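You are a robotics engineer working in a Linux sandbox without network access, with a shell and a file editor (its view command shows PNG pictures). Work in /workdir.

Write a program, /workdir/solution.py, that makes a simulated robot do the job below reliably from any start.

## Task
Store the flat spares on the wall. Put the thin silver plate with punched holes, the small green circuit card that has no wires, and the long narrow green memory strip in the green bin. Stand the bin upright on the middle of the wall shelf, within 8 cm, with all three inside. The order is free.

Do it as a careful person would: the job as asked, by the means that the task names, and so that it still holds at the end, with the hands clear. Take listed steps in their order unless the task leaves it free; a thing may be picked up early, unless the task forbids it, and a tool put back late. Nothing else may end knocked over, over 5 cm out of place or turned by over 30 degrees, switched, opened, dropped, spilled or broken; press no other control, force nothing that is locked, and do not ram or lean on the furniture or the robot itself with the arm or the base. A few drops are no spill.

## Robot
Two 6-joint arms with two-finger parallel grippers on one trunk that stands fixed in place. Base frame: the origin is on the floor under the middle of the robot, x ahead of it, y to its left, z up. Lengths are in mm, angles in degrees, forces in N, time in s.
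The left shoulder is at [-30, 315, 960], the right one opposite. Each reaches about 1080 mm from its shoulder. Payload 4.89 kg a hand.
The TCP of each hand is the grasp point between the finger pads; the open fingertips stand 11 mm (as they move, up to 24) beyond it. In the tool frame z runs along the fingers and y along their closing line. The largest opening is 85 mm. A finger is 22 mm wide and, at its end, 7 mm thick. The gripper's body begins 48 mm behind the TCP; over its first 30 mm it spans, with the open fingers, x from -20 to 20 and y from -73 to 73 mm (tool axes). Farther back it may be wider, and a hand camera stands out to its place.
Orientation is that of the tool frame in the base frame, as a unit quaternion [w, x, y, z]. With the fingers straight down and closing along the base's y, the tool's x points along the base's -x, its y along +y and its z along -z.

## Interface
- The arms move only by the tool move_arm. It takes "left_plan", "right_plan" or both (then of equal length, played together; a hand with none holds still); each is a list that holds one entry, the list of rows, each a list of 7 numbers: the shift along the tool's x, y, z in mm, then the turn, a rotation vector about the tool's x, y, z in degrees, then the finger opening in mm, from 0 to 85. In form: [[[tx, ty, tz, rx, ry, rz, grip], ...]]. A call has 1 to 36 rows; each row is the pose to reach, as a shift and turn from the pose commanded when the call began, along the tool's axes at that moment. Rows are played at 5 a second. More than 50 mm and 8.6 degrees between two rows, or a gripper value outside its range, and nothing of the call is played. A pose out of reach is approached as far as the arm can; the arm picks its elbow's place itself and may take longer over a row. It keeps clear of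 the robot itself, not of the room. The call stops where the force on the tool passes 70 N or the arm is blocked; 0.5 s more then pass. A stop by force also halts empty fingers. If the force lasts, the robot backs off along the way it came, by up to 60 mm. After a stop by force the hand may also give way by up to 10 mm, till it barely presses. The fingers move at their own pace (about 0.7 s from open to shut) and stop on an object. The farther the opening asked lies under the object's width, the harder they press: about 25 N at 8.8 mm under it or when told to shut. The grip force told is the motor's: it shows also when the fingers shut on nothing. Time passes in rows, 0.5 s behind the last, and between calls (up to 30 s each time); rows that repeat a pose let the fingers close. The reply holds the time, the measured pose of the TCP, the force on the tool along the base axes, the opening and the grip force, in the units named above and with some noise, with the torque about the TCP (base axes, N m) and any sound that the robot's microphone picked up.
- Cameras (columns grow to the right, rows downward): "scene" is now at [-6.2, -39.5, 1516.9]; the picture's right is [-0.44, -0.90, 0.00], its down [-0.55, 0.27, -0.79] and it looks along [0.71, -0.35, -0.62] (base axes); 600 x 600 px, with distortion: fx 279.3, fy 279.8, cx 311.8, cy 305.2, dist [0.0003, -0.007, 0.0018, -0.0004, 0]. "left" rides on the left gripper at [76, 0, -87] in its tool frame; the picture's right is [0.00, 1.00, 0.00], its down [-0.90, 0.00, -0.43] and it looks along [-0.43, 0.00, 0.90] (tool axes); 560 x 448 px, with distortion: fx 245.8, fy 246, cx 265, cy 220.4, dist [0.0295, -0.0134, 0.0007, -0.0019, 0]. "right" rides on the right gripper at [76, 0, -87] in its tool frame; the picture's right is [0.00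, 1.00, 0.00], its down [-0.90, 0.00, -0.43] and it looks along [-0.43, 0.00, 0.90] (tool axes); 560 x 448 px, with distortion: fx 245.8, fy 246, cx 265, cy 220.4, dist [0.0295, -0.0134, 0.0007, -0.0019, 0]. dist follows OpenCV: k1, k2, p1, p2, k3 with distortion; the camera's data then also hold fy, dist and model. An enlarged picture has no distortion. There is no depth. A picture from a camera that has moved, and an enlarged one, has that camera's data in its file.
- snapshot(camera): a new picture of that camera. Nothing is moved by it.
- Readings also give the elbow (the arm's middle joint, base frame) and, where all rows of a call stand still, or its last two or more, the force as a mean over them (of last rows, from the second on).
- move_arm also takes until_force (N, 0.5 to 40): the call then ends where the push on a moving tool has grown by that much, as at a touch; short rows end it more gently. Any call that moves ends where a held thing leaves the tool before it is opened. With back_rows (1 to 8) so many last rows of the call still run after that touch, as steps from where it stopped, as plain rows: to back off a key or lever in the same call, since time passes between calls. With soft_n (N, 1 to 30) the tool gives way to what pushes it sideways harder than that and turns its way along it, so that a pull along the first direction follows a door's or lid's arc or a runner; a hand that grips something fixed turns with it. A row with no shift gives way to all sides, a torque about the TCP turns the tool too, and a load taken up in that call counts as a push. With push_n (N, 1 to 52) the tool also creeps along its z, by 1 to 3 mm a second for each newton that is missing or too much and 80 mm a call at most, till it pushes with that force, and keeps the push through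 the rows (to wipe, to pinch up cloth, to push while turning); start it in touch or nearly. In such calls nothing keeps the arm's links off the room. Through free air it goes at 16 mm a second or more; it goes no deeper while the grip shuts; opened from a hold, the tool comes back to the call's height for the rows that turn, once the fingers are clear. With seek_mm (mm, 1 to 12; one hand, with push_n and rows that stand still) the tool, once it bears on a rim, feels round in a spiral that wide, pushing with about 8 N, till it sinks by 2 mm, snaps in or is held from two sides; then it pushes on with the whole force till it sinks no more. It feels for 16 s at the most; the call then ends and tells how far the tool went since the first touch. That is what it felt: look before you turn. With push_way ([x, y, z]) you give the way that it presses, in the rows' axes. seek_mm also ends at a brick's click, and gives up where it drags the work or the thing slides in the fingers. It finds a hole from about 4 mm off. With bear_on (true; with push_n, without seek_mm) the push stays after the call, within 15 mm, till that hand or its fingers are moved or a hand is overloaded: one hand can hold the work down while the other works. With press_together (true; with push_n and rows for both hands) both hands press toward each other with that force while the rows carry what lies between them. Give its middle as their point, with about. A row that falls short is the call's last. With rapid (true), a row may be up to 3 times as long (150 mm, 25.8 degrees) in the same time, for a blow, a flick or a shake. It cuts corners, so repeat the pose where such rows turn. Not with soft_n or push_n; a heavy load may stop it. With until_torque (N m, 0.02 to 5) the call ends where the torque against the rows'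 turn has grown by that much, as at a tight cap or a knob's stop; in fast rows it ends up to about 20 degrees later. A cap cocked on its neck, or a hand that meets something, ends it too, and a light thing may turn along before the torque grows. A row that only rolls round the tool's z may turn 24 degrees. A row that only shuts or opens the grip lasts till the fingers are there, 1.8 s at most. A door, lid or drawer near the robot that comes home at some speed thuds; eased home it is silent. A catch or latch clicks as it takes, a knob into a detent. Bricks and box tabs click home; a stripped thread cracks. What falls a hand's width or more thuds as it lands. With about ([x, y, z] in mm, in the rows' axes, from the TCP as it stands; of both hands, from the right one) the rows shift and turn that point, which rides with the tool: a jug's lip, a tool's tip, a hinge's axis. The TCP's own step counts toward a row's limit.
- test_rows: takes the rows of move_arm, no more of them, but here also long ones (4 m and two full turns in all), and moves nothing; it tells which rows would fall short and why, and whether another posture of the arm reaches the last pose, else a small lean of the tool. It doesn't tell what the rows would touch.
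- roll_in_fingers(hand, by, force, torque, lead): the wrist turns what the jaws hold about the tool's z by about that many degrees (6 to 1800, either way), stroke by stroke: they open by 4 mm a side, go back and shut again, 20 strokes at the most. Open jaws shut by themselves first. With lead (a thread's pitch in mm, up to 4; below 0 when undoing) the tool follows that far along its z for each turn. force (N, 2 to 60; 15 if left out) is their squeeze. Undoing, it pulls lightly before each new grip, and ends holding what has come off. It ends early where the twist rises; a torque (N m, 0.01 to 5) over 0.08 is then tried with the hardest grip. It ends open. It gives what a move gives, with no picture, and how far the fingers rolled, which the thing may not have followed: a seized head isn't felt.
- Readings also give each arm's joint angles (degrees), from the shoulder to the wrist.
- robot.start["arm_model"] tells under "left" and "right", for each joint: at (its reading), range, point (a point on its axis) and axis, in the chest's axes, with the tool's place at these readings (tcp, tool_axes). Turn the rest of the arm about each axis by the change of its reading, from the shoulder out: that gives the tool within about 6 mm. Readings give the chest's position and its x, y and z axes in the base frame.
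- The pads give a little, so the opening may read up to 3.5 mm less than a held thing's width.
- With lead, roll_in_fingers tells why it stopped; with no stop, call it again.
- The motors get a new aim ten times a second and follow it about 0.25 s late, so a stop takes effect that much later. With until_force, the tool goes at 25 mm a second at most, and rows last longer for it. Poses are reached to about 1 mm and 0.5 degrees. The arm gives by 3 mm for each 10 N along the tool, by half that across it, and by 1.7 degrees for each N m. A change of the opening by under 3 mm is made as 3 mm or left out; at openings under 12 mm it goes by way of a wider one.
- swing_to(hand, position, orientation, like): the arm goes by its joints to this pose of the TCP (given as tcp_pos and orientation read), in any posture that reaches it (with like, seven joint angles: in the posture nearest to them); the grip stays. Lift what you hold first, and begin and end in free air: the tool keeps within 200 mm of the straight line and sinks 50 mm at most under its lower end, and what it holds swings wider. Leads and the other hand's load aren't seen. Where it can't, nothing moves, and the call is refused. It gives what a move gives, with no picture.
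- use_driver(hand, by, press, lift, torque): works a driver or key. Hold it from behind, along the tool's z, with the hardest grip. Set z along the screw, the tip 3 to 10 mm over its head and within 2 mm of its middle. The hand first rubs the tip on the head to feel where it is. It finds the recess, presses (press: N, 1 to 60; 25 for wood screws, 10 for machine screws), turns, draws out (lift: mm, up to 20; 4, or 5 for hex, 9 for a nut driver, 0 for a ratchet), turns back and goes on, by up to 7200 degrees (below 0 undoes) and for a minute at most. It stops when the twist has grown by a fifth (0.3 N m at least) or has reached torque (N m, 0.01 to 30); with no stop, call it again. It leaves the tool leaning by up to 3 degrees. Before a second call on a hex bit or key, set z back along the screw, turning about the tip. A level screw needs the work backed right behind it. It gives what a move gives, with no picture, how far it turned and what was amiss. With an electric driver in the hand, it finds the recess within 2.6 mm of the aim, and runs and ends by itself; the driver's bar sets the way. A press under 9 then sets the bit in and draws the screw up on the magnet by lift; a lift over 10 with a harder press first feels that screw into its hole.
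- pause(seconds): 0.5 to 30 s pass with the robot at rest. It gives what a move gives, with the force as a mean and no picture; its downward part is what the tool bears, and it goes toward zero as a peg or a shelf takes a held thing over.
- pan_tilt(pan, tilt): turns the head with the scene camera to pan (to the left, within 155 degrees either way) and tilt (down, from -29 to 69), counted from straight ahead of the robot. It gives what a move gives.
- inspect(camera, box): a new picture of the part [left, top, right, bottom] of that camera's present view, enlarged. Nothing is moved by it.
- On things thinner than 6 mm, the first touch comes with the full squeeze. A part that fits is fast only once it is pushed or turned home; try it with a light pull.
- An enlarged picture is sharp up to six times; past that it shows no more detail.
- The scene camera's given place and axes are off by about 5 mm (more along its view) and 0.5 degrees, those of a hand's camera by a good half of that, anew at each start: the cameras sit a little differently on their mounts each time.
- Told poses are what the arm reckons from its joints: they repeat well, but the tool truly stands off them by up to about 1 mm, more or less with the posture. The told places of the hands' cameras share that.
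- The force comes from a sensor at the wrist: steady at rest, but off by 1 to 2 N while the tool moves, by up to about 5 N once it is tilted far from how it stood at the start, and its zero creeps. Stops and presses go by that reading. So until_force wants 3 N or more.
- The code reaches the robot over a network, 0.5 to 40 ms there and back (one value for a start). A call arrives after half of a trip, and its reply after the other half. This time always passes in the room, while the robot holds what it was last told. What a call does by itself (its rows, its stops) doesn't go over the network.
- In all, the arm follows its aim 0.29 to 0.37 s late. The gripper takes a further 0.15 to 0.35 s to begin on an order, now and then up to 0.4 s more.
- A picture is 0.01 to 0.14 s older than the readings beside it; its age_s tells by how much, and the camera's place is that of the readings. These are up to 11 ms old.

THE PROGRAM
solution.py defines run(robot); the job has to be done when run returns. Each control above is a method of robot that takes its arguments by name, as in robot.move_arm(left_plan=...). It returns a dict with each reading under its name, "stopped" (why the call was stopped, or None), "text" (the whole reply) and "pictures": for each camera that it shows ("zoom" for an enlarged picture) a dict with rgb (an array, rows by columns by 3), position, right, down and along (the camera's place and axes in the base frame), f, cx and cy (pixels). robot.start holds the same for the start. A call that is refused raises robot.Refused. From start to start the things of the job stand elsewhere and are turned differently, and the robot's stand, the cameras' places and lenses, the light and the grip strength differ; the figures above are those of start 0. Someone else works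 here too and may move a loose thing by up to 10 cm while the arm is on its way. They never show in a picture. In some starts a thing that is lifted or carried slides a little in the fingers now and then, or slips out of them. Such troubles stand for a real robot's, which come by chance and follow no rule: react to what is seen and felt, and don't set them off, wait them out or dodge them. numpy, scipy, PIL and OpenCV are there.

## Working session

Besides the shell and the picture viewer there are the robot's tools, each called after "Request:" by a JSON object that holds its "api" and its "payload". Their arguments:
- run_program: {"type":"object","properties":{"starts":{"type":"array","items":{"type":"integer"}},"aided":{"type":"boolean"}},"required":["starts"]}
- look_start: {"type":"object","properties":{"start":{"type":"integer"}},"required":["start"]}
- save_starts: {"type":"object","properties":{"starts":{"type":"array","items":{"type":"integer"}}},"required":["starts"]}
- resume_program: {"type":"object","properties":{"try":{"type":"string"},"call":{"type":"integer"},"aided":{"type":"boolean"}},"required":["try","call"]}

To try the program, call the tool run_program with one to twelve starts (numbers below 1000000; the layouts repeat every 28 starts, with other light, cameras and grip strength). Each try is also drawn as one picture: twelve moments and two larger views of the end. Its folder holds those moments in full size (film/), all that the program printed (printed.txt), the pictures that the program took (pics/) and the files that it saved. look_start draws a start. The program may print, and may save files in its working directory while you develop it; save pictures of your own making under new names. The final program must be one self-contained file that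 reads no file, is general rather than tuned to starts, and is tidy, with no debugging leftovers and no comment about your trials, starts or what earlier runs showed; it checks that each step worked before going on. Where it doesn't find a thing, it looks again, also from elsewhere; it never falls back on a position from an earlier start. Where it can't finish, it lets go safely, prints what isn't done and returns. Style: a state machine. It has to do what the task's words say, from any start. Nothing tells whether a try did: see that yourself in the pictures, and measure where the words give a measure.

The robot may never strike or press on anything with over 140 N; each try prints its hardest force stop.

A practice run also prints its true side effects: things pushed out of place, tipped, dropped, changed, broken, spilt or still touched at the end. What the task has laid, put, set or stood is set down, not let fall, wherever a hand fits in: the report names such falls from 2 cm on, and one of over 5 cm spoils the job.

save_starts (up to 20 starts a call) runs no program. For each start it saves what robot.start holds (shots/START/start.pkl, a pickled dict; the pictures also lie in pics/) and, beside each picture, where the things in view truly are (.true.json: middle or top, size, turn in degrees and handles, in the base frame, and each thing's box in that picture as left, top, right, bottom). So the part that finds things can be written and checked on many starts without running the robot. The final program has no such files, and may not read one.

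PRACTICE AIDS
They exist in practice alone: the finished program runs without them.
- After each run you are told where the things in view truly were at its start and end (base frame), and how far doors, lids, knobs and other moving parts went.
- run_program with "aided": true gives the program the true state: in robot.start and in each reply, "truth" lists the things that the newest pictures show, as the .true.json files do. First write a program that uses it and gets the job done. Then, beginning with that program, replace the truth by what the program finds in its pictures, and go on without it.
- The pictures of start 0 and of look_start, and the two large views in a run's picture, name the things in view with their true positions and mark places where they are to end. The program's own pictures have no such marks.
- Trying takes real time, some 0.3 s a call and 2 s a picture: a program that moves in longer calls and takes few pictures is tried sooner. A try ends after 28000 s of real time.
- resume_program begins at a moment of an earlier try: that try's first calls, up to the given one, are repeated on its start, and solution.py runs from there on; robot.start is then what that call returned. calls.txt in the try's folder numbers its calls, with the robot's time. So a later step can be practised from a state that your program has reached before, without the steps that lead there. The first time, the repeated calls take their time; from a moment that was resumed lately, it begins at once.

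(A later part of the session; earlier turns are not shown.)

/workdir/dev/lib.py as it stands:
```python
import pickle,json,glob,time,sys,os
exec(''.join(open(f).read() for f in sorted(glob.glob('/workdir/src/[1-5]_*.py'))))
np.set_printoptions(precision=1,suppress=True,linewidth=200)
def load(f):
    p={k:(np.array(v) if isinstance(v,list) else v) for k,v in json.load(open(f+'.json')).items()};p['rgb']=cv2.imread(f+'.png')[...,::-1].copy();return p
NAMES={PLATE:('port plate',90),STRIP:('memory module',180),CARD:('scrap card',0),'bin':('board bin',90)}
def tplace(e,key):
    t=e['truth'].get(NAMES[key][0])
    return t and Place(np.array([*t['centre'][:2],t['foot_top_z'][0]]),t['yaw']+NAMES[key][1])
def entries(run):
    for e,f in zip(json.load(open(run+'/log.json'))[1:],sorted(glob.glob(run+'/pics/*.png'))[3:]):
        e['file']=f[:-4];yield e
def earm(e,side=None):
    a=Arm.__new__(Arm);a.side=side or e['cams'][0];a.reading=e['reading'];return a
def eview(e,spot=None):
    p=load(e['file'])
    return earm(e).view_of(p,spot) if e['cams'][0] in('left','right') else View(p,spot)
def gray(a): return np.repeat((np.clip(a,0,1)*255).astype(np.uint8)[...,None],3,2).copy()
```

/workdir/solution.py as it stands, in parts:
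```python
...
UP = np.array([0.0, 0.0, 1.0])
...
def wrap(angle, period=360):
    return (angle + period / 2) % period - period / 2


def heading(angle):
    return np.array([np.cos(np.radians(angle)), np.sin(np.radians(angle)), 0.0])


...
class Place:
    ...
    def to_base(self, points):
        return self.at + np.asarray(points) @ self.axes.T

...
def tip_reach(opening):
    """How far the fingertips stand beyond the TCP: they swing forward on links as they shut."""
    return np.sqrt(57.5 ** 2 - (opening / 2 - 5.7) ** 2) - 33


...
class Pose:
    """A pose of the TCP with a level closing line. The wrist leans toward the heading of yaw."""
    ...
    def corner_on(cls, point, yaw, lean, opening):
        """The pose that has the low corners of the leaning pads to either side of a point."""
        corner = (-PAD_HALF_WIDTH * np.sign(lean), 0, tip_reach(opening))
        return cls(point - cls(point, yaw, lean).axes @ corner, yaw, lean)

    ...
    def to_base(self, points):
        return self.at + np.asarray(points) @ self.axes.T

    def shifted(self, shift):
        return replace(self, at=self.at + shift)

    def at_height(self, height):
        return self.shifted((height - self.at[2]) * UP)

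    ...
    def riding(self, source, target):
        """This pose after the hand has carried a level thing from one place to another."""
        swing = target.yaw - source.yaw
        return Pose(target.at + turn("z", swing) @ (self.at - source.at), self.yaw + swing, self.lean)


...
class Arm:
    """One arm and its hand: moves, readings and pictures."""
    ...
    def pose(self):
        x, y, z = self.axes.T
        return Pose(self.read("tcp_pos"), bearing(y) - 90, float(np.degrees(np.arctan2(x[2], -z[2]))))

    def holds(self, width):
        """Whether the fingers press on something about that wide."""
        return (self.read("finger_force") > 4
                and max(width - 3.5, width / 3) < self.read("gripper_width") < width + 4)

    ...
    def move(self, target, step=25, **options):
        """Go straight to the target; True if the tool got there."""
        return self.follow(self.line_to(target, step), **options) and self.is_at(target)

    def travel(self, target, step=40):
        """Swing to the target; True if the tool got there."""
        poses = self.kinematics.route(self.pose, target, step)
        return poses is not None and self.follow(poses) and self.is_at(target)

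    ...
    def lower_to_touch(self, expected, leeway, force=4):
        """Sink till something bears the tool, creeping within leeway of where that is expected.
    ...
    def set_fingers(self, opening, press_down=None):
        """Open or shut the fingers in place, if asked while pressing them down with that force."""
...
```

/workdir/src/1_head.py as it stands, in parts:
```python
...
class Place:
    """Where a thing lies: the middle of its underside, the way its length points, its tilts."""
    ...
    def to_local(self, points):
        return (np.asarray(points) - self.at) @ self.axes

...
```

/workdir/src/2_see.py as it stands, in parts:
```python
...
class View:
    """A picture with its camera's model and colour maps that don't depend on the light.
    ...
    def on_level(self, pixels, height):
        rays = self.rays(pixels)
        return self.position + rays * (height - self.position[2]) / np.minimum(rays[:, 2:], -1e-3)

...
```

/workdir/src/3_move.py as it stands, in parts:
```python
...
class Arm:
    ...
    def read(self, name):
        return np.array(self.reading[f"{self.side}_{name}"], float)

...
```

```bash
cd /workdir && cat > /tmp/t.py <<'E'
exec(open('/workdir/dev/lib.py').read())
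v=View(load('runs/008_start3/pics/110_right'))
P=Place(np.array([900,-180,1198.]),-90)
print(P.to_local(v.on_level(np.array([[146,224],[378,226.5],[97,175.5],[428,183]]),1198)))
E
python3 /tmp/t.py; cat runs/007_start2/printed.txt | cut -c1-190 | head -230
```

```text
[[ 297.6  110.9    0. ]
 [-299.   106.2    0. ]
 [ 296.1 -100.9    0. ]
 [-299.9  -97.3    0. ]]
== survey  cpu 0
    find_bin  [379.3, -220.5, 750.0] yaw 90.2 score 0.83 ERR [-0.7, -0.5, -10.0] 0.2 tilt 0
    fit_bin  [380.1, -220.0, 750.0] yaw 90.0 score 0.88 ERR [0.1, 0.0, -10.0] -0.0 tilt 0
    fit_bin  [398.4, -217.8, 750.0] yaw 90.7 score 0.78 ERR [18.4, 2.2, -10.0] 0.7 tilt 0
    fit_bin  [380.0, -220.0, 747.2] yaw 90.2 score 0.67 ERR [-0.0, -0.0, -12.8] 0.2 tilt 0
    fit_bin  [379.5, -221.5, 747.2] yaw 90.4 score 0.86 ERR [-0.5, -1.5, -12.8] 0.4 tilt 0
    find_part silver plate [404.4, 2.9, 747.2] yaw 330.6 score 0.83 ERR [-1.6, 0.9, -12.8] 0.6 tilt 0
    find_part memory strip [408.1, -668.1, 747.2] yaw 167.4 score 0.87 ERR [2.1, -2.1, -12.8] 0.4 tilt 0
    find_part circuit card [454.9, -537.3, 747.2] yaw 220.3 score 0.84 ERR [0.9, -4.3, -12.8] -0.7 tilt 0
    fit_bin  [381.1, -219.2, 747.2] yaw 90.0 score 0.89 ERR [1.1, 0.8, -12.8] 0.0 tilt 0
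    find_part silver plate [407.0, 5.0, 747.2] yaw 330.6 score 0.83 ERR [1.0, 3.0, -12.8] 0.6 tilt 0
    find_part memory strip [407.6, -669.6, 747.2] yaw 166.9 score 0.85 ERR [1.6, -3.6, -12.8] -0.1 tilt 0
    find_part circuit card [456.4, -537.5, 747.2] yaw 221.0 score 0.84 ERR [2.4, -4.5, -12.8] 0.0 tilt 0
     1 t14.2 l n32 [219.9, 696.5, 1360.4] F[0.1, 0.4, 0.1] w85.3/0.1
     2 t17.6 r n13 [219.9, -697.0, 1359.8] F[0.1, -0.1, 0.2] w85.3/0.2
     3 pan_tilt
     4 snapshot
    find_shelf  [810.2, -208.9, 1219.8] yaw -88.7 score 0.00 ERR [-39.8, 21.1, 21.8] 1.3 tilt None
== choose  cpu 8
== approach_part silver plate cpu 8
     6 t26.8 r n36 [403.2, 4.2, 907.8] F[1.3, -0.9, 0.6] w85.3/0.1
     7 snapshot
    fit_bin  [382.5, -224.9, 747.2] yaw 96.7 score 0.52 ERR [2.5, -4.9, -12.8] 6.7 tilt 0
    find_part silver plate [405.2, -0.9, 747.2] yaw 330.3 score 0.79 ERR [-0.8, -2.9, -12.8] 0.3 tilt 0
    fit_part silver plate [403.1, 0.5, 760.7] yaw 330.3 score 0.90 ERR [-2.9, -1.5, 0.7] 0.3 tilt 0
== grip_part silver plate cpu 8
     8 t29.3 r n2 [401.1, 0.8, 920.4] F[1.2, -0.4, 0.7] w61.2/0.0
     9 t37.2 r n24 [402.2, 2.6, 781.5] F[1.2, -0.3, 1.0] w61.2/0.2 stopped in row 19 (right hand): the force on the tool changed by as much as was asked; the commanded pose now 
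     10 t39.5 r n6 [402.8, 1.4, 784.0] F[3.2, -0.8, 4.0] w48.0/19.8
     11 t40.9 r n4 [401.8, 2.1, 797.9] F[1.2, -1.0, 0.7] w42.0/0.1 stopped in row 4 (right hand): the held thing left the tool; the commanded pose is now the measured one
     12 t42.6 r n3 [401.7, 2.1, 797.9] F[1.3, -0.9, 0.5] w61.2/0.0
     13 t44.5 r n6 [401.6, 1.9, 920.0] F[1.4, -0.6, 0.4] w61.2/0.1
== approach_part silver plate cpu 8
     15 t45.9 r n3 [401.5, 1.9, 920.0] F[1.3, -0.7, 0.5] w85.3/0.1
     16 snapshot
    fit_bin  [381.3, -225.8, 747.2] yaw 95.7 score 0.57 ERR [1.3, -5.8, -12.8] 5.7 tilt 0
    find_part silver plate [400.6, -0.8, 759.7] yaw 330.3 score 0.90 ERR [-2.4, -1.8, -0.3] 0.3 tilt 0
    fit_part silver plate [400.5, -0.8, 760.7] yaw 330.3 score 0.90 ERR [-2.5, -1.8, 0.7] 0.3 tilt 0
== grip_part silver plate cpu 9
     17 t48.1 r n2 [398.6, -0.4, 919.2] F[0.9, -0.2, 0.6] w61.2/0.1
     18 t55.2 r n14 [398.8, 0.9, 781.8] F[1.3, 0.0, 1.5] w61.2/0.1 stopped in row 13 (right hand): the force on the tool changed by as much as was asked; the commanded pose now 
     19 t57.9 r n6 [398.7, 1.0, 784.2] F[3.0, -0.9, 4.1] w48.0/21.1
     20 t59.4 r n4 [398.3, 0.8, 797.8] F[1.2, -0.6, 0.2] w48.0/21.5
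== carry_part silver plate cpu 9
     21 t61.7 r n8 [398.3, 0.6, 920.1] F[1.3, -0.2, 0.3] w48.0/21.7
     23 t63.5 r n18 [405.3, -79.9, 920.1] F[0.3, 0.3, 1.1] w42.0/0.2 stopped in row 6 (right hand): the held thing left the tool; the commanded pose is now the measured one
The silver plate slipped out of the fingers.
== find_part silver plate cpu 9
     25 t65.5 r n6 [509.6, -79.3, 1060.4] F[0.6, 0.4, 0.3] w85.3/0.1
     26 snapshot
    fit_bin  [379.1, -219.1, 760.0] yaw 89.5 score 0.55 ERR [-0.9, 0.9, 0.0] -0.5 tilt 0
    find_bin  [379.0, -219.1, 760.0] yaw 89.5 score 0.55 ERR [-1.0, 0.9, 0.0] -0.5 tilt 0
    fit_bin  [373.7, -228.1, 747.2] yaw 90.2 score 0.86 ERR [-6.3, -8.1, -12.8] 0.2 tilt 0
    find_part silver plate [406.9, -57.4, 760.0] yaw -2.2 score 0.87 ERR [-2.1, -2.4, 0.0] -0.2 tilt 0
== approach_part silver plate cpu 11
     28 t69.0 r n4 [477.0, -57.7, 959.7] F[0.6, -0.5, 1.1] w85.3/0.1
     29 snapshot
    fit_bin  [375.7, -228.3, 747.2] yaw 88.4 score 0.44 ERR [-4.3, -8.3, -12.8] -1.6 tilt 0
    find_part silver plate [407.0, -57.2, 760.0] yaw -2.2 score 0.88 ERR [-2.0, -2.2, 0.0] -0.2 tilt 0
    fit_part silver plate [407.0, -57.2, 760.9] yaw -2.2 score 0.88 ERR [-2.0, -2.2, 0.9] -0.2 tilt 0
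== slide_part silver plate cpu 11
     31 t72.5 r n6 [401.3, -60.3, 920.6] F[0.2, -0.3, 0.9] w0.0/32.7
     32 t79.5 r n18 [401.7, -60.1, 788.3] F[-0.5, 0.5, 1.2] w0.0/30.8 stopped in row 14 (right hand): the force on the tool changed by as much as was asked; the commanded pose now 
     33 t81.1 r n5 [418.3, -29.6, 788.3] F[-1.0, -1.5, 4.8] w0.0/30.8
     34 t83.2 r n7 [418.1, -29.2, 918.7] F[0.0, 0.2, 0.3] w0.0/32.9
== approach_part silver plate cpu 13
     36 t85.2 r n6 [421.9, -26.5, 920.5] F[0.4, -0.2, 0.6] w85.3/0.1
     37 snapshot
    fit_bin  [372.7, -230.5, 747.2] yaw 89.7 score 0.57 ERR [-7.3, -10.5, -12.8] -0.3 tilt 0
    find_part silver plate [415.0, -42.1, 760.0] yaw -1.8 score 0.89 ERR [-2.0, -2.1, 0.0] 0.2 tilt 0
    fit_part silver plate [414.9, -42.0, 760.8] yaw -1.8 score 0.89 ERR [-2.1, -2.0, 0.8] 0.2 tilt 0
== grip_part silver plate cpu 13
     38 t86.8 r n2 [413.1, -41.5, 919.7] F[0.4, 0.0, 0.5] w61.2/0.2
     39 t93.8 r n14 [413.3, -42.9, 781.6] F[1.2, -0.4, 1.9] w61.2/0.1 stopped in row 12 (right hand): the force on the tool changed by as much as was asked; the commanded pose now 
     40 t96.7 r n6 [413.5, -43.1, 784.1] F[1.5, 1.3, 3.4] w48.0/21.1
     41 t98.2 r n4 [412.9, -43.2, 798.2] F[0.5, -0.2, 0.4] w48.0/21.4
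== carry_part silver plate cpu 13
     42 t100.5 r n8 [413.2, -42.8, 919.4] F[0.8, -0.7, 0.4] w48.0/21.5
     44 t104.0 r n14 [378.9, -221.9, 920.6] F[-1.9, 0.7, -0.3] w48.0/21.4
     45 snapshot
    fit_bin  [382.0, -221.4, 759.8] yaw 89.9 score 0.72 ERR [2.0, -1.4, -0.2] -0.1 tilt 0
== lay_part silver plate cpu 13
     46 t105.2 r n2 [382.4, -223.3, 919.6] F[-2.3, 0.4, 0.5] w48.0/21.4
     47 t112.0 r n15 [381.4, -223.3, 788.0] F[-1.6, 0.3, 0.8] w48.0/21.6 stopped in row 13 (right hand): the force on the tool changed by as much as was asked; the commanded pose now 
     48 t113.1 r n2 [381.1, -223.3, 790.1] F[-1.6, 0.5, 0.2] w48.0/21.5
     49 t114.8 r n3 [381.2, -223.4, 790.1] F[-2.0, 0.3, 0.4] w54.0/0.1
     50 t116.9 r n7 [381.2, -222.8, 919.5] F[-1.4, 1.1, 0.2] w54.0/0.1
== check_part silver plate cpu 13
     51 t118.8 r n3 [381.2, -222.8, 919.5] F[-1.7, 1.2, 0.2] w85.3/0.1
     52 snapshot
    fit_bin  [380.8, -221.2, 759.8] yaw 90.5 score 0.55 ERR [0.8, -1.2, -0.2] 0.5 tilt 0
    find_bin  [380.8, -221.2, 759.8] yaw 270.5 score 0.55 ERR [0.8, -1.2, -0.2] 0.5 tilt 0
    find_in_bin silver plate [382.7, -223.6, 767.4] yaw 90.0 score 0.87 ERR [1.7, -2.6, 3.4] 0.0 tilt 0
== choose silver plate cpu 14
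== approach_part memory strip cpu 14
     54 t124.5 r n19 [410.0, -667.8, 920.3] F[0.6, 0.2, 1.0] w85.3/0.0
     55 snapshot
    fit_bin  [382.0, -221.4, 759.8] yaw 89.9 score 0.00 ERR [2.0, -1.4, -0.2] -0.1 tilt 0
    find_part memory strip [403.6, -665.4, 759.8] yaw 166.9 score 0.85 ERR [-2.4, 0.6, -0.2] -0.1 tilt 0
    fit_part memory strip [403.7, -665.4, 758.9] yaw 166.8 score 0.85 ERR [-2.3, 0.6, -1.1] -0.2 tilt 0
== grip_part memory strip cpu 15
     56 t126.5 r n2 [402.8, -665.5, 920.0] F[1.1, -0.4, 0.5] w42.8/0.0
     57 t133.3 r n14 [403.2, -665.1, 784.6] F[0.7, 0.3, 1.7] w42.8/0.1 stopped in row 12 (right hand): the force on the tool changed by as much as was asked; the commanded pose now 
     58 t136.0 r n6 [403.9, -665.2, 786.0] F[0.8, -0.5, 5.1] w29.3/13.5
     59 t137.4 r n4 [403.7, -665.0, 800.3] F[0.7, -0.4, 0.7] w24.8/0.0 stopped in row 4 (right hand): the held thing left the tool; the commanded pose is now the measured one
     60 t139.1 r n3 [403.7, -665.0, 800.3] F[0.5, -0.3, 0.8] w42.8/0.0
     61 t141.0 r n6 [403.4, -664.8, 919.8] F[0.7, -0.1, 0.9] w42.8/0.1
== approach_part memory strip cpu 15
     63 t142.9 r n3 [403.3, -665.8, 919.9] F[0.7, 0.0, 1.2] w84.8/0.0
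     64 snapshot
    fit_bin  [357.5, -208.9, 759.8] yaw 103.5 score 0.04 ERR [-22.5, 11.1, -0.2] 13.5 tilt 0
    find_part memory strip [403.7, -663.3, 759.8] yaw 168.0 score 0.85 ERR [-2.3, 0.7, -0.2] -0.0 tilt 0
    fit_part memory strip [403.8, -663.2, 758.3] yaw 167.9 score 0.85 ERR [-2.2, 0.8, -1.7] -0.1 tilt 0
== grip_part memory strip cpu 15
     65 t145.0 r n2 [403.4, -663.0, 920.1] F[0.7, -0.4, 0.9] w42.8/0.1
     66 t151.8 r n14 [403.4, -662.7, 784.6] F[0.5, 0.0, 1.1] w42.8/0.1 stopped in row 12 (right hand): the force on the tool changed by as much as was asked; the commanded pose now 
     67 t154.3 r n6 [403.7, -663.0, 785.9] F[1.3, 0.1, 3.7] w29.3/14.6
     68 t155.8 r n4 [403.7, -662.7, 799.5] F[0.7, -0.7, 0.5] w29.3/14.3
== carry_part memory strip cpu 15
     69 t158.0 r n8 [403.7, -662.8, 919.8] F[0.7, -0.4, 0.5] w28.8/14.2
     71 t163.0 r n21 [382.4, -230.3, 920.9] F[-1.4, 0.4, 0.1] w29.3/14.4
     72 snapshot
    fit_bin  [382.0, -221.2, 759.8] yaw 89.6 score 0.73 ERR [2.0, -1.2, -0.2] -0.4 tilt 0
== lay_part memory strip cpu 15
     73 t164.1 r n2 [382.4, -229.4, 919.7] F[-1.3, 0.1, 0.6] w28.8/14.6
     74 t169.5 r n17 [382.4, -230.2, 798.2] F[-2.1, 0.7, 0.7] w24.4/0.0 stopped in row 7 (right hand): the held thing left the tool; the commanded pose is now the measured one
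     75 t170.6 r n2 [382.2, -230.2, 800.1] F[-1.9, 0.6, 0.5] w24.4/0.0
     76 t172.3 r n3 [382.3, -230.3, 800.1] F[-1.8, 0.4, 0.2] w36.4/0.0
     77 t174.2 r n6 [381.6, -230.3, 920.2] F[-1.9, 0.7, -0.3] w36.4/0.0
== check_part memory strip cpu 15
     78 t176.1 r n3 [381.6, -230.3, 920.2] F[-1.7, 0.5, -0.2] w85.3/0.1
     79 snapshot
    fit_bin  [380.7, -221.1, 759.8] yaw 90.4 score 0.57 ERR [0.7, -1.1, -0.2] 0.4 tilt 0
    find_bin  [380.7, -221.1, 759.8] yaw 90.4 score 0.57 ERR [0.7, -1.1, -0.2] 0.4 tilt 0
    find_in_bin memory strip [386.1, -231.0, 768.2] yaw 90.1 score 0.79 ERR [2.1, -3.0, 1.2] 0.1 tilt 0
== choose memory strip cpu 16
== approach_part circuit card cpu 16
     81 t179.9 r n12 [453.2, -538.9, 919.3] F[-0.6, 0.7, 1.1] w85.3/0.1
     82 snapshot
    fit_bin  [373.3, -219.0, 759.8] yaw 93.4 score 0.30 ERR [-6.7, 1.0, -0.2] 3.4 tilt 0
    find_part circuit card [453.4, -536.4, 759.8] yaw 221.0 score 0.90 ERR [-0.6, -3.4, -0.2] 0.0 tilt 0
    fit_part circuit card [453.4, -536.4, 759.8] yaw 221.0 score 0.90 ERR [-0.6, -3.4, -0.2] 0.0 tilt 0
== grip_part circuit card cpu 16
     83 t181.2 r n2 [451.5, -538.2, 919.7] F[-0.4, 0.9, 0.2] w68.0/0.1
     84 t188.3 r n14 [451.1, -537.2, 780.0] F[-0.6, 0.7, 1.5] w68.0/0.4 stopped in row 13 (right hand): the force on the tool changed by as much as was asked; the commanded pose now 
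     85 t190.6 r n6 [451.1, -536.9, 782.8] F[0.7, 1.0, 3.6] w54.7/17.9
     86 t191.9 r n4 [450.5, -537.1, 796.9] F[-0.4, 0.3, 0.9] w49.6/0.2 stopped in row 4 (right hand): the held thing left the tool; the commanded pose is now the measured one
     87 t193.4 r n3 [450.5, -537.2, 796.9] F[-0.3, 0.2, 0.5] w68.7/0.1
     88 t195.3 r n6 [450.7, -536.6, 919.8] F[-0.4, 0.1, 0.4] w68.5/0.1
== approach_part circuit card cpu 16
     90 t196.7 r n3 [451.0, -538.4, 920.1] F[-0.7, 0.3, 0.8] w85.3/0.1
     91 snapshot
    fit_bin  [374.1, -218.7, 759.8] yaw 92.8 score 0.29 ERR [-5.9, 1.3, -0.2] 2.8 tilt 0
    find_part circuit card [452.9, -537.1, 759.9] yaw 220.7 score 0.90 ERR [-0.1, -3.1, -0.1] 0.7 tilt 0
    fit_part circuit card [452.8, -537.1, 760.2] yaw 220.8 score 0.90 ERR [-0.2, -3.1, 0.2] 0.8 tilt 0
== grip_part circuit card cpu 16
     92 t198.7 r n2 [450.5, -539.3, 920.2] F[-0.9, 0.1, 0.4] w68.5/0.1
     93 t205.7 r n14 [451.9, -538.3, 779.8] F[-0.6, 0.4, 1.9] w68.5/0.0 stopped in row 12 (right hand): the force on the tool changed by as much as was asked; the commanded pose now 
     94 t208.4 r n6 [452.6, -537.8, 783.0] F[0.0, -0.3, 3.6] w54.7/18.9
     95 t209.9 r n4 [451.7, -538.6, 796.6] F[-0.7, 0.4, 0.3] w54.7/19.3
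== carry_part circuit card cpu 16
     96 t212.2 r n8 [451.3, -538.3, 919.7] F[-0.3, -0.2, 0.0] w54.7/18.8
     98 t216.1 r n16 [382.1, -211.6, 919.0] F[-1.6, 0.2, 0.3] w54.7/19.1
     99 snapshot
    fit_bin  [382.2, -221.1, 759.7] yaw 89.6 score 0.72 ERR [2.2, -1.1, -0.3] -0.4 tilt 0
== lay_part circuit card cpu 17
     100 t217.3 r n2 [382.1, -211.7, 919.0] F[-1.3, 0.3, 0.3] w54.7/18.9
     101 t220.6 r n19 [382.4, -212.1, 848.2] F[-1.5, 0.4, 0.7] w48.9/0.0 stopped in row 5 (right hand): the held thing left the tool; the commanded pose is now the measured one
LAY_PART: the circuit card didn't come down on the bin's floor
== recover circuit card cpu 17
     102 t222.1 r n4 [382.3, -212.4, 920.1] F[-2.1, 0.5, -0.3] w48.9/0.0
== finish circuit card cpu 17
     103 t228.8 r n30 [221.7, -696.1, 1361.2] F[-0.1, 0.0, -0.1] w85.3/0.0
Not done: the circuit card is not in the bin; the bin does not stand on the middle of the shelf
```

```bash
cd /workdir && for s in 0 1 5; do echo "#### $s"; grep -n -B4 -A1 "held thing left" runs/008_start$s/printed.txt | cut -c1-170; grep -c "== grip_part" runs/008_start$s/printed.txt; done; echo; for s in 3 4 6; do echo "### $s"; sed -n '/== approach_bin/,$p' runs/008_start$s/printed.txt | cut -c1-170; done
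```

```text
#### 0
62-     33 t80.2 r n6 [376.3, -739.1, 786.1] F[0.5, 2.6, 2.3] w29.3/6.5
63-     34 t81.7 r n4 [375.9, -739.1, 799.8] F[-0.6, 1.7, -1.2] w29.3/6.6
64-== carry_part memory strip cpu 10
65-     35 t84.0 r n8 [376.1, -738.7, 919.6] F[-0.8, 2.3, -1.6] w29.3/6.4
66:     37 t88.5 r n20 [600.8, -359.0, 920.5] F[-0.5, 2.0, -0.6] w25.6/0.1 stopped in row 20 (right hand): the held thing left the tool; the commanded pose is now the mea
67-The memory strip slipped out of the fingers.
2
#### 1
0
#### 5
29-     10 t37.7 l n6 [375.6, 207.5, 784.1] F[0.5, 2.3, 3.4] w48.1/28.7
30-     11 t39.2 l n4 [375.4, 207.4, 797.4] F[0.4, 0.5, -0.7] w48.1/28.8
31-== carry_part silver plate cpu 9
32-     12 t41.4 l n8 [374.9, 207.6, 920.0] F[0.0, 0.4, -1.1] w48.1/28.6
33:     14 t44.5 l n16 [446.8, -82.0, 920.3] F[0.5, 0.4, 0.1] w41.5/0.1 stopped in row 12 (left hand): the held thing left the tool; the commanded pose is now the measure
34-The silver plate slipped out of the fingers.
--
116-     69 t160.9 l n6 [354.9, -355.4, 782.9] F[1.3, 0.0, 3.7] w54.8/22.4
117-     70 t162.3 l n4 [354.3, -354.7, 795.8] F[0.1, 0.3, -0.7] w54.8/22.8
118-== carry_part circuit card cpu 13
119-     71 t164.5 l n8 [354.3, -355.0, 920.1] F[-0.3, 0.7, -0.9] w54.8/22.5
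120:     73 t166.9 l n10 [434.5, -144.2, 921.0] F[0.0, 0.0, -0.3] w47.3/0.1 heard: thud stopped in row 10 (left hand): the held thing left the tool; the commanded pose is
121-The circuit card slipped out of the fingers.
4

### 3
== approach_bin  cpu 15
     92 t191.1 r n12 [523.9, -172.0, 1019.8] F[-1.4, -0.2, 1.8] w85.1/0.0
     93 snapshot
    fit_bin  [433.6, -168.4, 759.4] yaw 90.0 score 0.98 ERR [3.6, 1.6, -0.6] 0.0 tilt 0
     95 t194.1 r n10 [407.5, -70.7, 899.6] F[0.6, -0.2, -0.7] w32.0/0.1
== grip_bin  cpu 15
     96 snapshot
     97 t198.3 r n5 [429.4, -69.5, 821.6] F[0.5, -0.5, -0.5] w32.0/0.0
     98 t200.1 r n3 [429.4, -69.5, 821.6] F[0.6, -0.5, 0.0] w2.9/25.6
     99 snapshot
     100 t201.7 r n4 [429.9, -70.7, 836.3] F[0.5, -0.3, -3.8] w3.2/25.4
== carry_bin  cpu 15
     101 t203.8 r n7 [430.4, -69.0, 941.9] F[0.6, -0.6, -4.0] w3.2/25.4
     102 t207.8 r n17 [631.7, -82.4, 1311.3] F[0.3, -0.7, -3.4] w3.2/25.2
     103 snapshot
     104 snapshot
== stand_bin  cpu 15
     105 t218.3 r n11 [862.9, -81.1, 1310.4] F[0.9, -0.3, -3.8] w3.2/24.5
     106 t224.0 r n22 [862.3, -81.8, 1261.5] F[0.7, -0.4, -3.4] w3.2/25.6
STAND_BIN: no shelf under the bin
== recover  cpu 15
== finish  cpu 15
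     107 t231.5 r n34 [220.3, -696.7, 1362.6] F[-0.2, -0.3, 0.5] w84.8/0.0 heard: thud, thud
Not done: the bin does not stand on the middle of the shelf
### 4
== approach_bin  cpu 12
     66 t156.9 r n12 [518.1, -170.9, 1019.3] F[0.1, -0.2, 0.5] w85.0/0.0
     67 snapshot
    fit_bin  [430.1, -167.6, 759.6] yaw 90.0 score 0.98 ERR [0.1, 2.4, -0.4] 0.0 tilt 0
     69 t159.9 r n10 [404.0, -69.1, 899.4] F[0.5, 0.6, 0.6] w31.5/0.1
== grip_bin  cpu 12
     70 snapshot
     71 t164.1 r n5 [426.0, -69.3, 821.8] F[0.4, 0.5, 0.9] w31.5/0.0
     72 t166.0 r n3 [426.0, -69.3, 821.8] F[0.5, 0.7, 0.9] w2.8/19.6
     73 snapshot
     74 t167.5 r n4 [426.8, -69.5, 836.7] F[0.4, 0.4, -2.7] w3.1/19.7
== carry_bin  cpu 12
     75 t169.6 r n7 [426.0, -67.7, 941.7] F[0.5, 0.5, -2.8] w3.1/20.0
     76 t173.7 r n17 [632.0, -79.9, 1308.0] F[0.6, 0.3, -2.6] w3.1/19.7
     77 snapshot
     78 snapshot
== stand_bin  cpu 12
     79 t183.8 r n11 [860.7, -79.6, 1307.8] F[0.2, 0.7, -2.4] w3.1/19.7
     80 t189.5 r n22 [860.5, -81.4, 1259.8] F[0.5, 1.2, -0.7] w2.8/19.6
STAND_BIN: no shelf under the bin
== recover  cpu 12
== finish  cpu 12
     81 t197.0 r n34 [221.1, -699.1, 1351.9] F[0.3, 0.3, 0.2] w85.0/0.1 heard: thud
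FINISH: the right hand didn't get through
Not done: the bin does not stand on the middle of the shelf
### 6
== approach_bin  cpu 13
     65 t153.9 r n12 [528.0, -172.0, 1019.4] F[-0.1, 0.2, 1.4] w85.2/0.0
     66 snapshot
    fit_bin  [432.2, -167.8, 759.8] yaw 90.1 score 0.97 ERR [2.2, 2.2, -0.2] 0.1 tilt 0
     68 t156.8 r n10 [405.1, -70.1, 898.9] F[0.1, -0.6, 0.3] w31.6/0.0
== grip_bin  cpu 13
     69 snapshot
     70 t161.0 r n5 [429.4, -68.6, 822.5] F[-0.6, 0.0, 0.4] w31.6/0.0
     71 t162.8 r n3 [429.5, -68.6, 822.4] F[0.1, 0.2, 1.8] w2.8/30.2
     72 snapshot
     73 t164.3 r n4 [428.5, -69.3, 836.9] F[-0.3, 0.3, -2.7] w3.2/30.2
== carry_bin  cpu 13
     74 t166.4 r n7 [428.1, -70.0, 942.2] F[0.0, -0.7, -2.7] w3.2/30.7
     75 t170.4 r n17 [634.8, -82.6, 1307.9] F[0.0, -0.2, -2.5] w3.2/29.9
     76 snapshot
     77 snapshot
== stand_bin  cpu 13
     78 t180.5 r n11 [863.1, -81.6, 1308.7] F[-0.8, -0.1, -2.6] w3.2/30.6
     79 t186.2 r n22 [863.7, -81.5, 1260.4] F[0.7, -0.8, 1.0] w2.8/30.5
STAND_BIN: no shelf under the bin
== recover  cpu 13
== finish  cpu 13
     80 t193.7 r n34 [219.2, -696.5, 1357.7] F[0.5, 0.2, 0.6] w85.2/0.1 heard: thud
Not done: the bin does not stand on the middle of the shelf
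```

```bash
cd /workdir && cat dev/base.py dev/ex3.py; cat tab.py | head -30; cat dev/t_see.py
```

```text
def quat_R(q): return Rot.from_quat([q[1],q[2],q[3],q[0]]).as_matrix()
def ext(w): return 11+np.sqrt(57.5**2-(37-(85.4-w)/2)**2)-44
class Arm:
    def __init__(s,robot,side):
        s.robot=robot;s.side=side;s.r=robot.start;s.grip=85
    @property
    def p(s): return np.array(s.r[s.side+'_tcp_pos'])
    @property
    def R(s): return quat_R(s.r[s.side+'_orientation'])
    def show(s,tag):
        r=s.r;k=s.side
        print(tag,r['time'],r[k+'_tcp_pos'],'F',r[k+'_ft_force'],'T',r[k+'_wrist_torque'],'w',r[k+'_gripper_width'],r[k+'_finger_force'],r['stopped'],np.round(r[k+'_joint angles']),r.get('sound'))
    def go(s,p=None,R=None,grip=None,step=45,hold=0,tag='go',**kw):
        p0,R0=s.p,s.R
        p=p0 if p is None else np.array(p,float);R=R0 if R is None else R
        if grip is not None: s.grip=grip
        d=R0.T@(p-p0);w=np.degrees(Rot.from_matrix(R0.T@R).as_rotvec())
        n=max(1,int(np.ceil(max(np.linalg.norm(d)/step,np.linalg.norm(w)/8))))
        rows=[[*map(float,d*(i+1)/n),*map(float,w*(i+1)/n),float(s.grip)] for i in range(n)]
        rows+=[rows[-1]]*hold
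        s.r=s.robot.move_arm(**{s.side+'_plan':[rows]},**kw);s.show(tag);return s.r
def things(r):
    t=r['truth']; return {x['name']:x for x in (t['things'] if isinstance(t,dict) else t)}
def run(robot):
    T=things(robot.start)
    L=Arm(robot,'left');A=Arm(robot,'right')
    L.go([250,750,1370],down(60))
    def show(tag):
        r=A.r
        if tag!='go': print('  ',tag,r['right_tcp_pos'],r['right_ft_force'],'w',r['right_gripper_width'],r['right_finger_force'],(r['stopped'] or '')[:60])
    A.show=show
    for name,w in (('memory module',30),('scrap card',55)):
        t=T[name];c=np.array(t['centre']);R=down((t['yaw']+90)%180-90)
        A.go([c[0],c[1],900],R,w+10)
        for lean,push,g in ((0,4,0),(0,15,w-9),(0,35,w-9),(0,35,0),(10,4,w-6),(25,4,w-6),(45,4,w-6),(45,15,w-9)):
            A.go([c[0],c[1],815],R,w+6,hold=1)
            t=things(robot.snapshot(camera='right'))[name];c=np.array(t['centre']);yaw=(t['yaw']+90)%180-90
            R=turn([0,0,1],yaw)@turn([0,1,0],lean)@down(0)
            print('---',name,lean,push,g,c,t['yaw'])
            tip=lambda z:np.array([c[0],c[1],z+11*np.sin(np.radians(lean))])-R[:,2]*ext(w+6)
            A.go(tip(790),R)
            A.go(tip(765),R,hold=2)
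            A.go(tip(752),R,step=1,until_force=4,tag='touch');print('   tip z',A.p[2]-tip(0)[2])
            p=A.p;way=[float(v) for v in R.T@[0,0,-1]]
            A.go(None,None,hold=4,push_n=push,push_way=way,tag='push')
            A.go(None,None,g,hold=2,push_n=push,push_way=way,tag='close')
            if push==35 or lean==45: robot.inspect(camera='right',box=[185,170,345,300])
            A.go(A.p+[0,0,12+push*.3],step=6,hold=2,tag='lift')
            A.go(p+[0,0,3],step=6,hold=1)
            A.go(None,None,w+6)
        A.go([c[0],c[1],850],down(yaw),65)
    t=things(robot.snapshot(camera='right'))[name];c=np.array(t['centre']);print(t)
    yaw=t['yaw'];u=np.array([np.cos(np.radians(yaw)),np.sin(np.radians(yaw)),0]);R=down((yaw+90)%180-90)
    for sg in (1,-1):
        p=c+sg*u*31;p[2]=760+3+ext(44)
        A.go(p+[0,0,25],R,62);A.go(p,R,hold=1)
        A.go(None,None,33,hold=2,tag='close')
        A.go(p+[0,0,15],step=6,hold=2,tag='lift')
        print(things(robot.snapshot(camera='right'))[name])
        A.go(p,step=6,hold=1);A.go(None,None,62);A.go(p+[0,0,25])
    A.go([400,-400,940],down(0))
    try:
        A.r=robot.swing_to(hand='right',position=[380,-400,930],orientation=[0,0.707,0.707,0],like=[-20,10,0,115,-55,-90,-110]);print(A.r['right_joint angles'],A.r['time'])
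        A.go([280,-480,900],down(-90));robot.snapshot(camera='scene')
        A.go([260,-420,800],down(-90));print(A.r['text'][-400:])
        r=robot.test_rows(right_plan=[[[0,0,17,0,0,0,50],[0,-40,17,0,0,0,50],[0,-80,17,0,0,0,50]]]);print({k:v for k,v in r.items() if k!='truth'})
    except robot.Refused as e: print('refused',e)
import json,pickle,numpy as np
for s in range(23,28):
    T={}
    for c in ['scene','left','right']:
        for t in json.load(open(f'shots/{s}/pics/000_{c}.true.json'))['things']:
            T.setdefault(t['name'],t)
    d=pickle.load(open(f'shots/{s}/start.pkl','rb'))
    print(s, d['head pan, tilt'], d['left_tcp_pos'], d['right_tcp_pos'], d['chest position'], round(d['pictures']['scene']['f']), round(d['pictures']['left']['f']))
    sh=T.get("parts shelf",dict(yaw=-90,top=[0,0,0]))
    a=np.radians(sh['yaw']+90); R=np.array([[np.cos(a),np.sin(a)],[-np.sin(a),np.cos(a)]])
    print('    robot in shelf frame',(R@(-np.array(sh['top'][:2]))).round(), -sh['yaw']-90)
    for n,t in T.items():
        p=t.get('centre',t.get('top'))
        print('    ',n,p,t['size'],t['yaw'],'| shelf frame',(R@(np.array(p[:2])-sh['top'][:2])).round(), t['yaw']-sh['yaw']-90)
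import pickle,json,glob,time,sys
exec(open('src/1_head.py').read()+open('src/2_see.py').read())
np.set_printoptions(precision=0,suppress=True)
for s in map(int,sys.argv[1:]):
    T={}
    for c in ['scene','left','right']:
        for t in json.load(open(f'shots/{s}/pics/000_{c}.true.json'))['things']: T.setdefault(t['name'],t)
    P=pickle.load(open(f'shots/{s}/start.pkl','rb'))['pictures'];V=[View(P[c]) for c in ('left','right','scene')]
    t0=time.time()
    B=[find_bin(v,750) for v in V];b=max((b for b in B if b),key=lambda b:b.score)
    b=fit_bin(V,b,(1,1,1,.5,0,0));t=T['board bin']
    out=f"{s} bin {[round(float(x.score),2) if x else None for x in B]} {b.score:.2f} {b.at-(*t['centre'][:2],760)} {wrap(b.yaw-t['yaw']-90,180):.0f} |"
    t1=time.time()
    for v in V: v.hide(b.to_base(bin_corners(4)))
    for part,n in zip(PARTS,('port plate','memory module','scrap card')):
        for v in V:
            p=find_part(v,part,b.at,650);e=np.linalg.norm(p.at[:2]-T[n]['centre'][:2])
            out+=f" {p.score:.2f}"+(f"/{e:.0f}" if e<30 else '/XX')
        out+=' |'
    print(out,f'{t1-t0:.0f}s {time.time()-t1:.0f}s',flush=True)
```

```bash
cd /workdir && cat > dev/ex4.py <<'E'
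def run(robot):
    np.set_printoptions(precision=1,suppress=True)
    def things(r):
        t=r['truth']; return {x['name']:x for x in (t['things'] if isinstance(t,dict) else t)}
    T=things(robot.start)
    L,R=Arm(robot,'left'),Arm(robot,'right')
    L.travel(L.rest);R.travel(R.rest)
    edge=T['parts shelf']['top'][0]-610
    def rel(A,name,tag):
        t=things(robot.snapshot(camera=A.side)).get(name)
        if t: print(tag,A.reading['time'],(np.array(t['centre'])-A.pose.at)@A.axes,round(wrap(t['yaw']-A.pose.yaw)),t['tilt'],A.read('gripper_width'),A.read('finger_force'),A.read('ft_force')[2],(A.reading['stopped'] or '')[20:60])
        return t
    def wander(A,name,w):
        p=A.pose.shifted(np.array([60,0,40.]))
        for i in range(6):
            A.move(p.shifted(np.array([40.*(i%2),0,80.*(i%2)])),step=10)
            rel(A,name,' w')
            if not A.holds(w): break
    # plate via the edge
    A=L;name='port plate';t=T[name];c=np.array([*t['centre'][:2],760.]);yaw=wrap(t['yaw']+90,180)
    for k in range(3):
        g=Pose.corner_on(c,yaw,25,61);A.opening=61
        A.travel(g.at_height(920));A.lower_to_touch(g,4);A.set_fingers(42,4)
        z=A.pose.at[2];goal=np.array([edge+20,0,760.])
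        e=g.riding(Place(c,yaw),Place(goal,0)).at_height(z+5)
        A.move(A.pose.shifted(5*UP));A.move(e,step=20);rel(A,name,'edge')
        ok=A.holds(48)
        A.move(A.pose.at_height(z+1));A.set_fingers(70);A.move(A.pose.at_height(880))
        t=rel(A,name,'laid');print(t);c=np.array([*t['centre'][:2],760.]);yaw=wrap(t['yaw']+90,180)
        if ok: break
    g=Pose(np.array([edge-17,c[1],760+tip_reach(48)-17]),yaw,0)
    A.move(g.at_height(860));robot.snapshot(camera=A.side);print(A.move(g,until_force=4));A.set_fingers(40);rel(A,name,'deep')
    robot.snapshot(camera='scene')
    A.move(g.shifted(25*UP));rel(A,name,'lift')
    wander(A,name,48)
    A.lower_to_touch(A.pose.at_height(760+tip_reach(48)),4);A.set_fingers(70);A.move(A.pose.at_height(920));A.travel(A.rest)
    A=R;name='scrap card';t=T[name]
    A.travel(Pose(np.array([*t['centre'][:2],920.]),wrap(t['yaw'],180),0))
    for k in range(2):
        t=rel(A,name,'card');c=np.array([*t['centre'][:2],760.]);yaw=wrap(t['yaw'],180)
        g=Pose(c-31*heading(t['yaw'])+(2.5+tip_reach(40))*UP,yaw,0);A.opening=62
        A.move(g.at_height(860));A.move(g);A.set_fingers(32);rel(A,name,'deep')
        A.move(g.shifted(25*UP));rel(A,name,'lift')
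        wander(A,name,40)
        A.lower_to_touch(A.pose.at_height(g.at[2]),6);A.set_fingers(70);A.move(A.pose.at_height(920))
    name='board bin';t=T[name]
    for k in range(2):
        A.travel(Pose(np.array([*t['centre'][:2],1000.]),0,0));t=rel(A,name,'bin')
        b=Place(np.array([*t['centre'][:2],760.]),wrap(t['yaw'],180)+90)
        g=Pose(b.to_base((98.5,0,62)),b.yaw-90,-35);A.opening=32
        A.travel(g.at_height(920));A.move(g);A.set_fingers(0);rel(A,name,'deep')
        A.move(g.shifted(25*UP));rel(A,name,'lift')
        wander(A,name,3)
        A.move(g.at_height(900));A.lower_to_touch(g,20);A.set_fingers(32);A.move(A.pose.at_height(950))
E
cat src/[1-4]_*.py dev/ex4.py > solution.py
```

```text
(no output)
```

Request:
{"api": "run_program", "payload": {"starts": [2,5], "aided": true}}

```text
start 2: the program ran to its end; ended at 244 s after 139 calls; force stops 0; side effects: none; picture: runs/009_start2/film.png
truly, at the start (base frame, mm): port plate middle [406.0, 2.0, 761.0], turned -120.0 degrees; board bin middle [380.0, -220.0, 802.0], turned 0.0 degrees; scrap card middle [454.0, -533.0, 766.0], turned -139.0 degrees; memory module middle [406.0, -666.0, 761.0], turned -13.0 degrees; parts shelf top [850.0, -230.0, 1198.0], turned -90.0 degrees
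truly, at the end (base frame, mm): port plate middle [358.0, 0.0, 761.0], turned -89.0 degrees; board bin middle [380.0, -220.0, 802.0], turned 0.0 degrees; scrap card middle [610.0, -536.0, 792.0], turned -140.0 degrees; parts shelf top [850.0, -230.0, 1198.0], turned -90.0 degrees; pliers middle [604.0, -178.0, 768.0], turned -15.0 degrees; choke core middle [556.0, -297.0, 778.0], turned -125.0 degrees; copper coil middle [566.0, -289.0, 778.0], turned -125.0 degrees; copper coil middle [552.0, -310.0, 778.0], turned -125.0 degrees; thumb screw middle [592.0, 100.0, 849.0], turned -90.0 degrees; supply hood middle [650.0, 50.0, 804.0], turned -90.0 degrees; copper coil middle [565.0, -379.0, 778.0], turned -70.0 degrees; dead supply board middle [645.0, 50.0, 792.0], turned -90.0 degrees; thumb screw middle [708.0, 0.0, 849.0], turned -90.0 degrees; choke core middle [565.0, -392.0, 778.0], turned -70.0 degrees; dead power supply middle [645.0, 50.0, 801.0], turned -90.0 degrees; steel yoke middle [594.0, -381.0, 778.0], turned -70.0 degrees
truly, parts that move: supply rocker switch turns from -11 (shut) to 11 (open) degrees: -11 at the start, -11 to -11 on the way, -11 at the end
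0, 'foot_top_z': [760.0, 763.0]}
edge 51.1 [-15.9   1.4  24.2] -91 0 42.4 0.0 0.5 eft hand): the held thing left the tool;
laid 57.2 [-53.    1.7 104.2] -91 0 70.0 0.1 -0.1 
{'name': 'port plate', 'centre': [262.0, 1.0, 761.0], 'size': [48.0, 158.0, 3.0], 'yaw': -91.0, 'tilt': 0, 'foot_top_z': [760.0, 763.0]}
edge 70.4 [-11.1   0.4  20.1] -89 0 48.0 21.0 0.4 
laid 74.9 [-51.7   0.4 106.9] -89 0 70.0 0.1 0.5 
{'name': 'port plate', 'centre': [259.0, 1.0, 761.0], 'size': [48.0, 158.0, 3.0], 'yaw': -89.0, 'tilt': 0, 'foot_top_z': [760.0, 763.0]}
False
deep 83.6 [-36.1  -1.   20.3] -91 0 48.4 32.0 14.8 
lift 84.8 [-35.6  -0.9  19.9] -91 1 48.4 31.4 -0.6 
 w 87.3 [-35.9  -0.8  20.1] -91 1 48.4 32.1 -0.3 
 w 90.0 [-36.2  -0.4  21.1] -91 2 48.0 31.3 -0.5 
 w 92.7 [-35.6  -0.4  21.4] -91 3 48.0 31.9 0.1 
 w 95.4 [-36.2  -0.2  21.2] -91 3 48.0 31.5 -0.3 
 w 98.2 [-36.2  -0.2  21.8] -91 3 48.0 31.6 0.1 
 w 100.9 [-35.8  -0.6  21.3] -91 3 48.0 31.6 -0.4 
card 123.4 [  0.   -1.3 154.1] 180 0 85.3 0.1 0.6 
deep 128.9 [30.7 -1.4 19.5] 179 0 40.0 32.0 0.8 
lift 130.1 [30.7 -1.5 18.8] 179 0 40.0 32.1 0.2 
 w 132.6 [31.  -1.3 19.1] 179 0 40.0 32.3 0.4 
 w 135.3 [30.8 -1.1 19.3] 179 0 40.0 32.4 0.0 
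 w 138.0 [31.2 -1.9 19.4] 179 0 40.0 32.1 0.5 
 w 140.8 [31.8 -1.6 18.7] 179 0 40.0 32.4 -0.2 
 w 143.5 [31.6 -1.2 19. ] 179 0 40.0 32.1 -0.2 
 w 146.2 [30.6 -1.4 18.8] 179 1 40.0 32.1 0.2 
card 155.5 [ 32.5  -1.7 127.6] 179 0 70.0 0.0 0.5 
deep 160.6 [31.4 -1.3 16.7] -180 0 40.0 31.8 57.8 
lift 161.8 [31.3 -2.3 16.7] -180 0 40.0 31.1 53.5 
 w 164.2 [35.1  1.6 34.4] 180 0 31.6 0.0 0.2 ght hand): the held thing left the tool;
bin 172.8 [  1.2   0.4 197.6] 0 0 70.8 0.1 0.1 
deep 178.5 [ 11.6 -98.2  16.6] 0 0 2.8 36.2 0.2 
lift 179.6 [ 11.7 -98.6  16.7] 0 1 2.8 36.1 -2.7 
 w 182.2 [ 11.6 -98.7  16.3] 0 0 3.2 36.5 -2.8 
 w 184.9 [ 12.1 -98.2  17.2] 0 0 3.2 36.3 -2.3 
 w 187.6 [ 11.4 -99.   16.8] 0 1 3.2 36.6 -2.8 
 w 190.3 [ 12.  -98.1  17.2] 0 0 3.2 36.5 -2.8 
 w 193.0 [ 11.1 -99.   16.6] 0 0 3.2 36.3 -2.0 
 w 195.8 [ 11.5 -98.8  16.3] 0 1 3.2 36.1 -2.3 
bin 209.4 [  0.8  -0.9 197.5] 0 0 32.1 0.2 0.3 
deep 215.1 [ 10.4 -98.3  15.6] 0 0 2.8 36.6 0.0 
lift 216.4 [ 11.5 -98.8  16.8] 0 0 2.8 35.9 -2.6 
 w 218.9 [ 12.8 -97.9  17.5] 0 1 3.2 36.5 -2.9 
 w 221.7 [ 12.3 -97.9  17.6] 0 1 3.2 36.2 -2.5 
 w 224.4 [ 12.6 -98.1  17.7] 0 2 3.2 36.2 -2.0 
 w 227.1 [ 12.3 -98.8  17.8] 0 1 3.2 36.1 -2.3 
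 w 229.8 [ 12.9 -98.4  17.2] 0 1 3.2 36.7 -2.2 
 w 232.5 [ 12.6 -98.5  18. ] 0 1 3.2 36.5 -2.7

start 5: the program ran to its end; ended at 171 s after 102 calls; force stops 0; side effects: none; picture: runs/009_start5/film.png
truly, at the start (base frame, mm): port plate middle [375.0, 209.0, 761.0], turned 153.0 degrees; board bin middle [430.0, -170.0, 802.0], turned 0.0 degrees; scrap card middle [357.0, -352.0, 766.0], turned -141.0 degrees; memory module middle [335.0, -494.0, 761.0], turned -1.0 degrees; parts shelf top [900.0, -180.0, 1198.0], turned -90.0 degrees
truly, at the end (base frame, mm): port plate middle [399.0, 2.0, 761.0], turned 90.0 degrees; board bin middle [476.0, -166.0, 802.0], turned -1.0 degrees; scrap card middle [478.0, -423.0, 766.0], turned -142.0 degrees; memory module middle [335.0, -494.0, 761.0], turned -1.0 degrees; parts shelf top [900.0, -180.0, 1198.0], turned -90.0 degrees; pliers middle [654.0, -128.0, 768.0], turned -15.0 degrees; copper coil middle [616.0, -239.0, 778.0], turned -125.0 degrees; copper coil middle [602.0, -260.0, 778.0], turned -125.0 degrees; thumb screw middle [642.0, 150.0, 849.0], turned -90.0 degrees; supply hood middle [700.0, 100.0, 804.0], turned -90.0 degrees; thumb screw middle [758.0, 50.0, 849.0], turned -90.0 degrees; dead supply board middle [695.0, 100.0, 792.0], turned -90.0 degrees; dead power supply middle [695.0, 100.0, 801.0], turned -90.0 degrees; copper coil middle [615.0, -329.0, 778.0], turned -70.0 degrees; core offcut middle [735.0, -215.0, 763.0], turned -35.0 degrees; choke core middle [615.0, -342.0, 778.0], turned -70.0 degrees
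truly, parts that move: supply rocker switch turns from -11 (shut) to 11 (open) degrees: -11 at the start, -11 to -11 on the way, -11 at the end; scrap scale tare button slides from 0 (shut) to 2 (open) mm: -0 at the start, -0 to -0 on the way, -0 at the end
edge 30.4 [-9.6 -0.4 20.7] 89 0 48.1 29.0 -0.5 
laid 34.7 [-51.7   0.1 107.2] 90 0 69.9 0.1 -0.4 
{'name': 'port plate', 'centre': [309.0, 1.0, 761.0], 'size': [48.0, 158.0, 3.0], 'yaw': 90.0, 'tilt': 0, 'foot_top_z': [760.0, 763.0]}
False
deep 43.3 [-35.6   0.7  20.7] 90 0 48.1 37.1 13.6 
lift 44.3 [-35.5   0.1  20.2] 90 0 48.1 36.8 0.1 
 w 46.8 [-34.6  -0.2  20.3] 90 0 48.1 36.4 0.1 
 w 49.4 [-34.7   0.2  20.4] 90 0 48.1 36.9 0.4 
 w 50.6 [-43.9   0.5 109.2] 90 0 40.0 0.1 0.5 ft hand): the held thing left the tool; 
card 10.7 [231.4 290.8 594.2] -81 0 85.3 0.0 0.2 
deep 76.0 [ 58.3 -68.1  18.8] 179 0 32.5 0.0 0.3 
lift 77.0 [ 59.4 -67.7  44.1] 179 0 32.5 0.0 0.1 
 w 79.4 [105.7 -29.4  85.1] 179 0 32.5 0.1 0.1 
card 87.7 [105.4 -30.2 154.7] 179 0 70.5 0.0 -0.1 
deep 92.7 [32.5 -1.4 19.6] 179 0 40.0 37.2 0.4 
lift 93.8 [32.1 -2.  18.7] 179 0 40.0 36.9 -0.2 
 w 96.2 [31.9 -1.8 19.4] 179 0 40.0 37.4 0.0 
 w 98.8 [32.9 -1.7 21. ] 180 2 40.0 36.7 0.0 
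 w 101.5 [32.2 -1.7 20.5] -180 2 40.0 37.1 0.1 
 w 104.1 [32.1 -2.3 21. ] -180 2 40.0 36.0 -0.4 
 w 106.7 [31.6 -2.1 21.1] 180 2 40.0 36.9 0.4 
 w 109.3 [32.1 -1.8 20. ] 180 3 40.0 37.2 -0.5 
bin 121.6 [ -1.4   0.3 197.2] 0 0 70.5 0.1 -0.4 
deep 126.9 [ 11.2 -97.9  15.4] 0 0 2.9 33.8 -0.3 
lift 127.9 [ 11.  -98.1  16.5] 0 1 3.2 33.4 -3.9 
 w 130.1 [ 60.3 -96.4  61.8] 0 0 0.0 30.6 -2.2 ght hand): the held thing left the tool;
bin 138.8 [-48.1   3.4 197.7] -1 0 31.9 0.0 0.1 
deep 144.2 [ 12.3 -98.8  15.6] 0 0 2.9 33.6 -0.5 
lift 145.3 [ 12.2 -98.6  16. ] 0 1 2.9 33.6 -4.2 
 w 147.7 [ 12.6 -98.1  15.6] 0 0 3.2 33.8 -4.4 
 w 150.3 [ 12.6 -98.6  15.8] 0 1 3.2 33.3 -4.5 
 w 153.0 [ 13.1 -98.7  16.1] 0 1 3.2 32.8 -4.1 
 w 155.6 [ 12.6 -98.2  16.3] 0 1 3.2 33.6 -4.3 
 w 158.2 [ 16.5 -98.4  21.2] 0 2 3.2 33.1 -4.1 
 w 160.9 [ 15.7 -98.3  21. ] 0 2 3.2 33.0 -4.2
```

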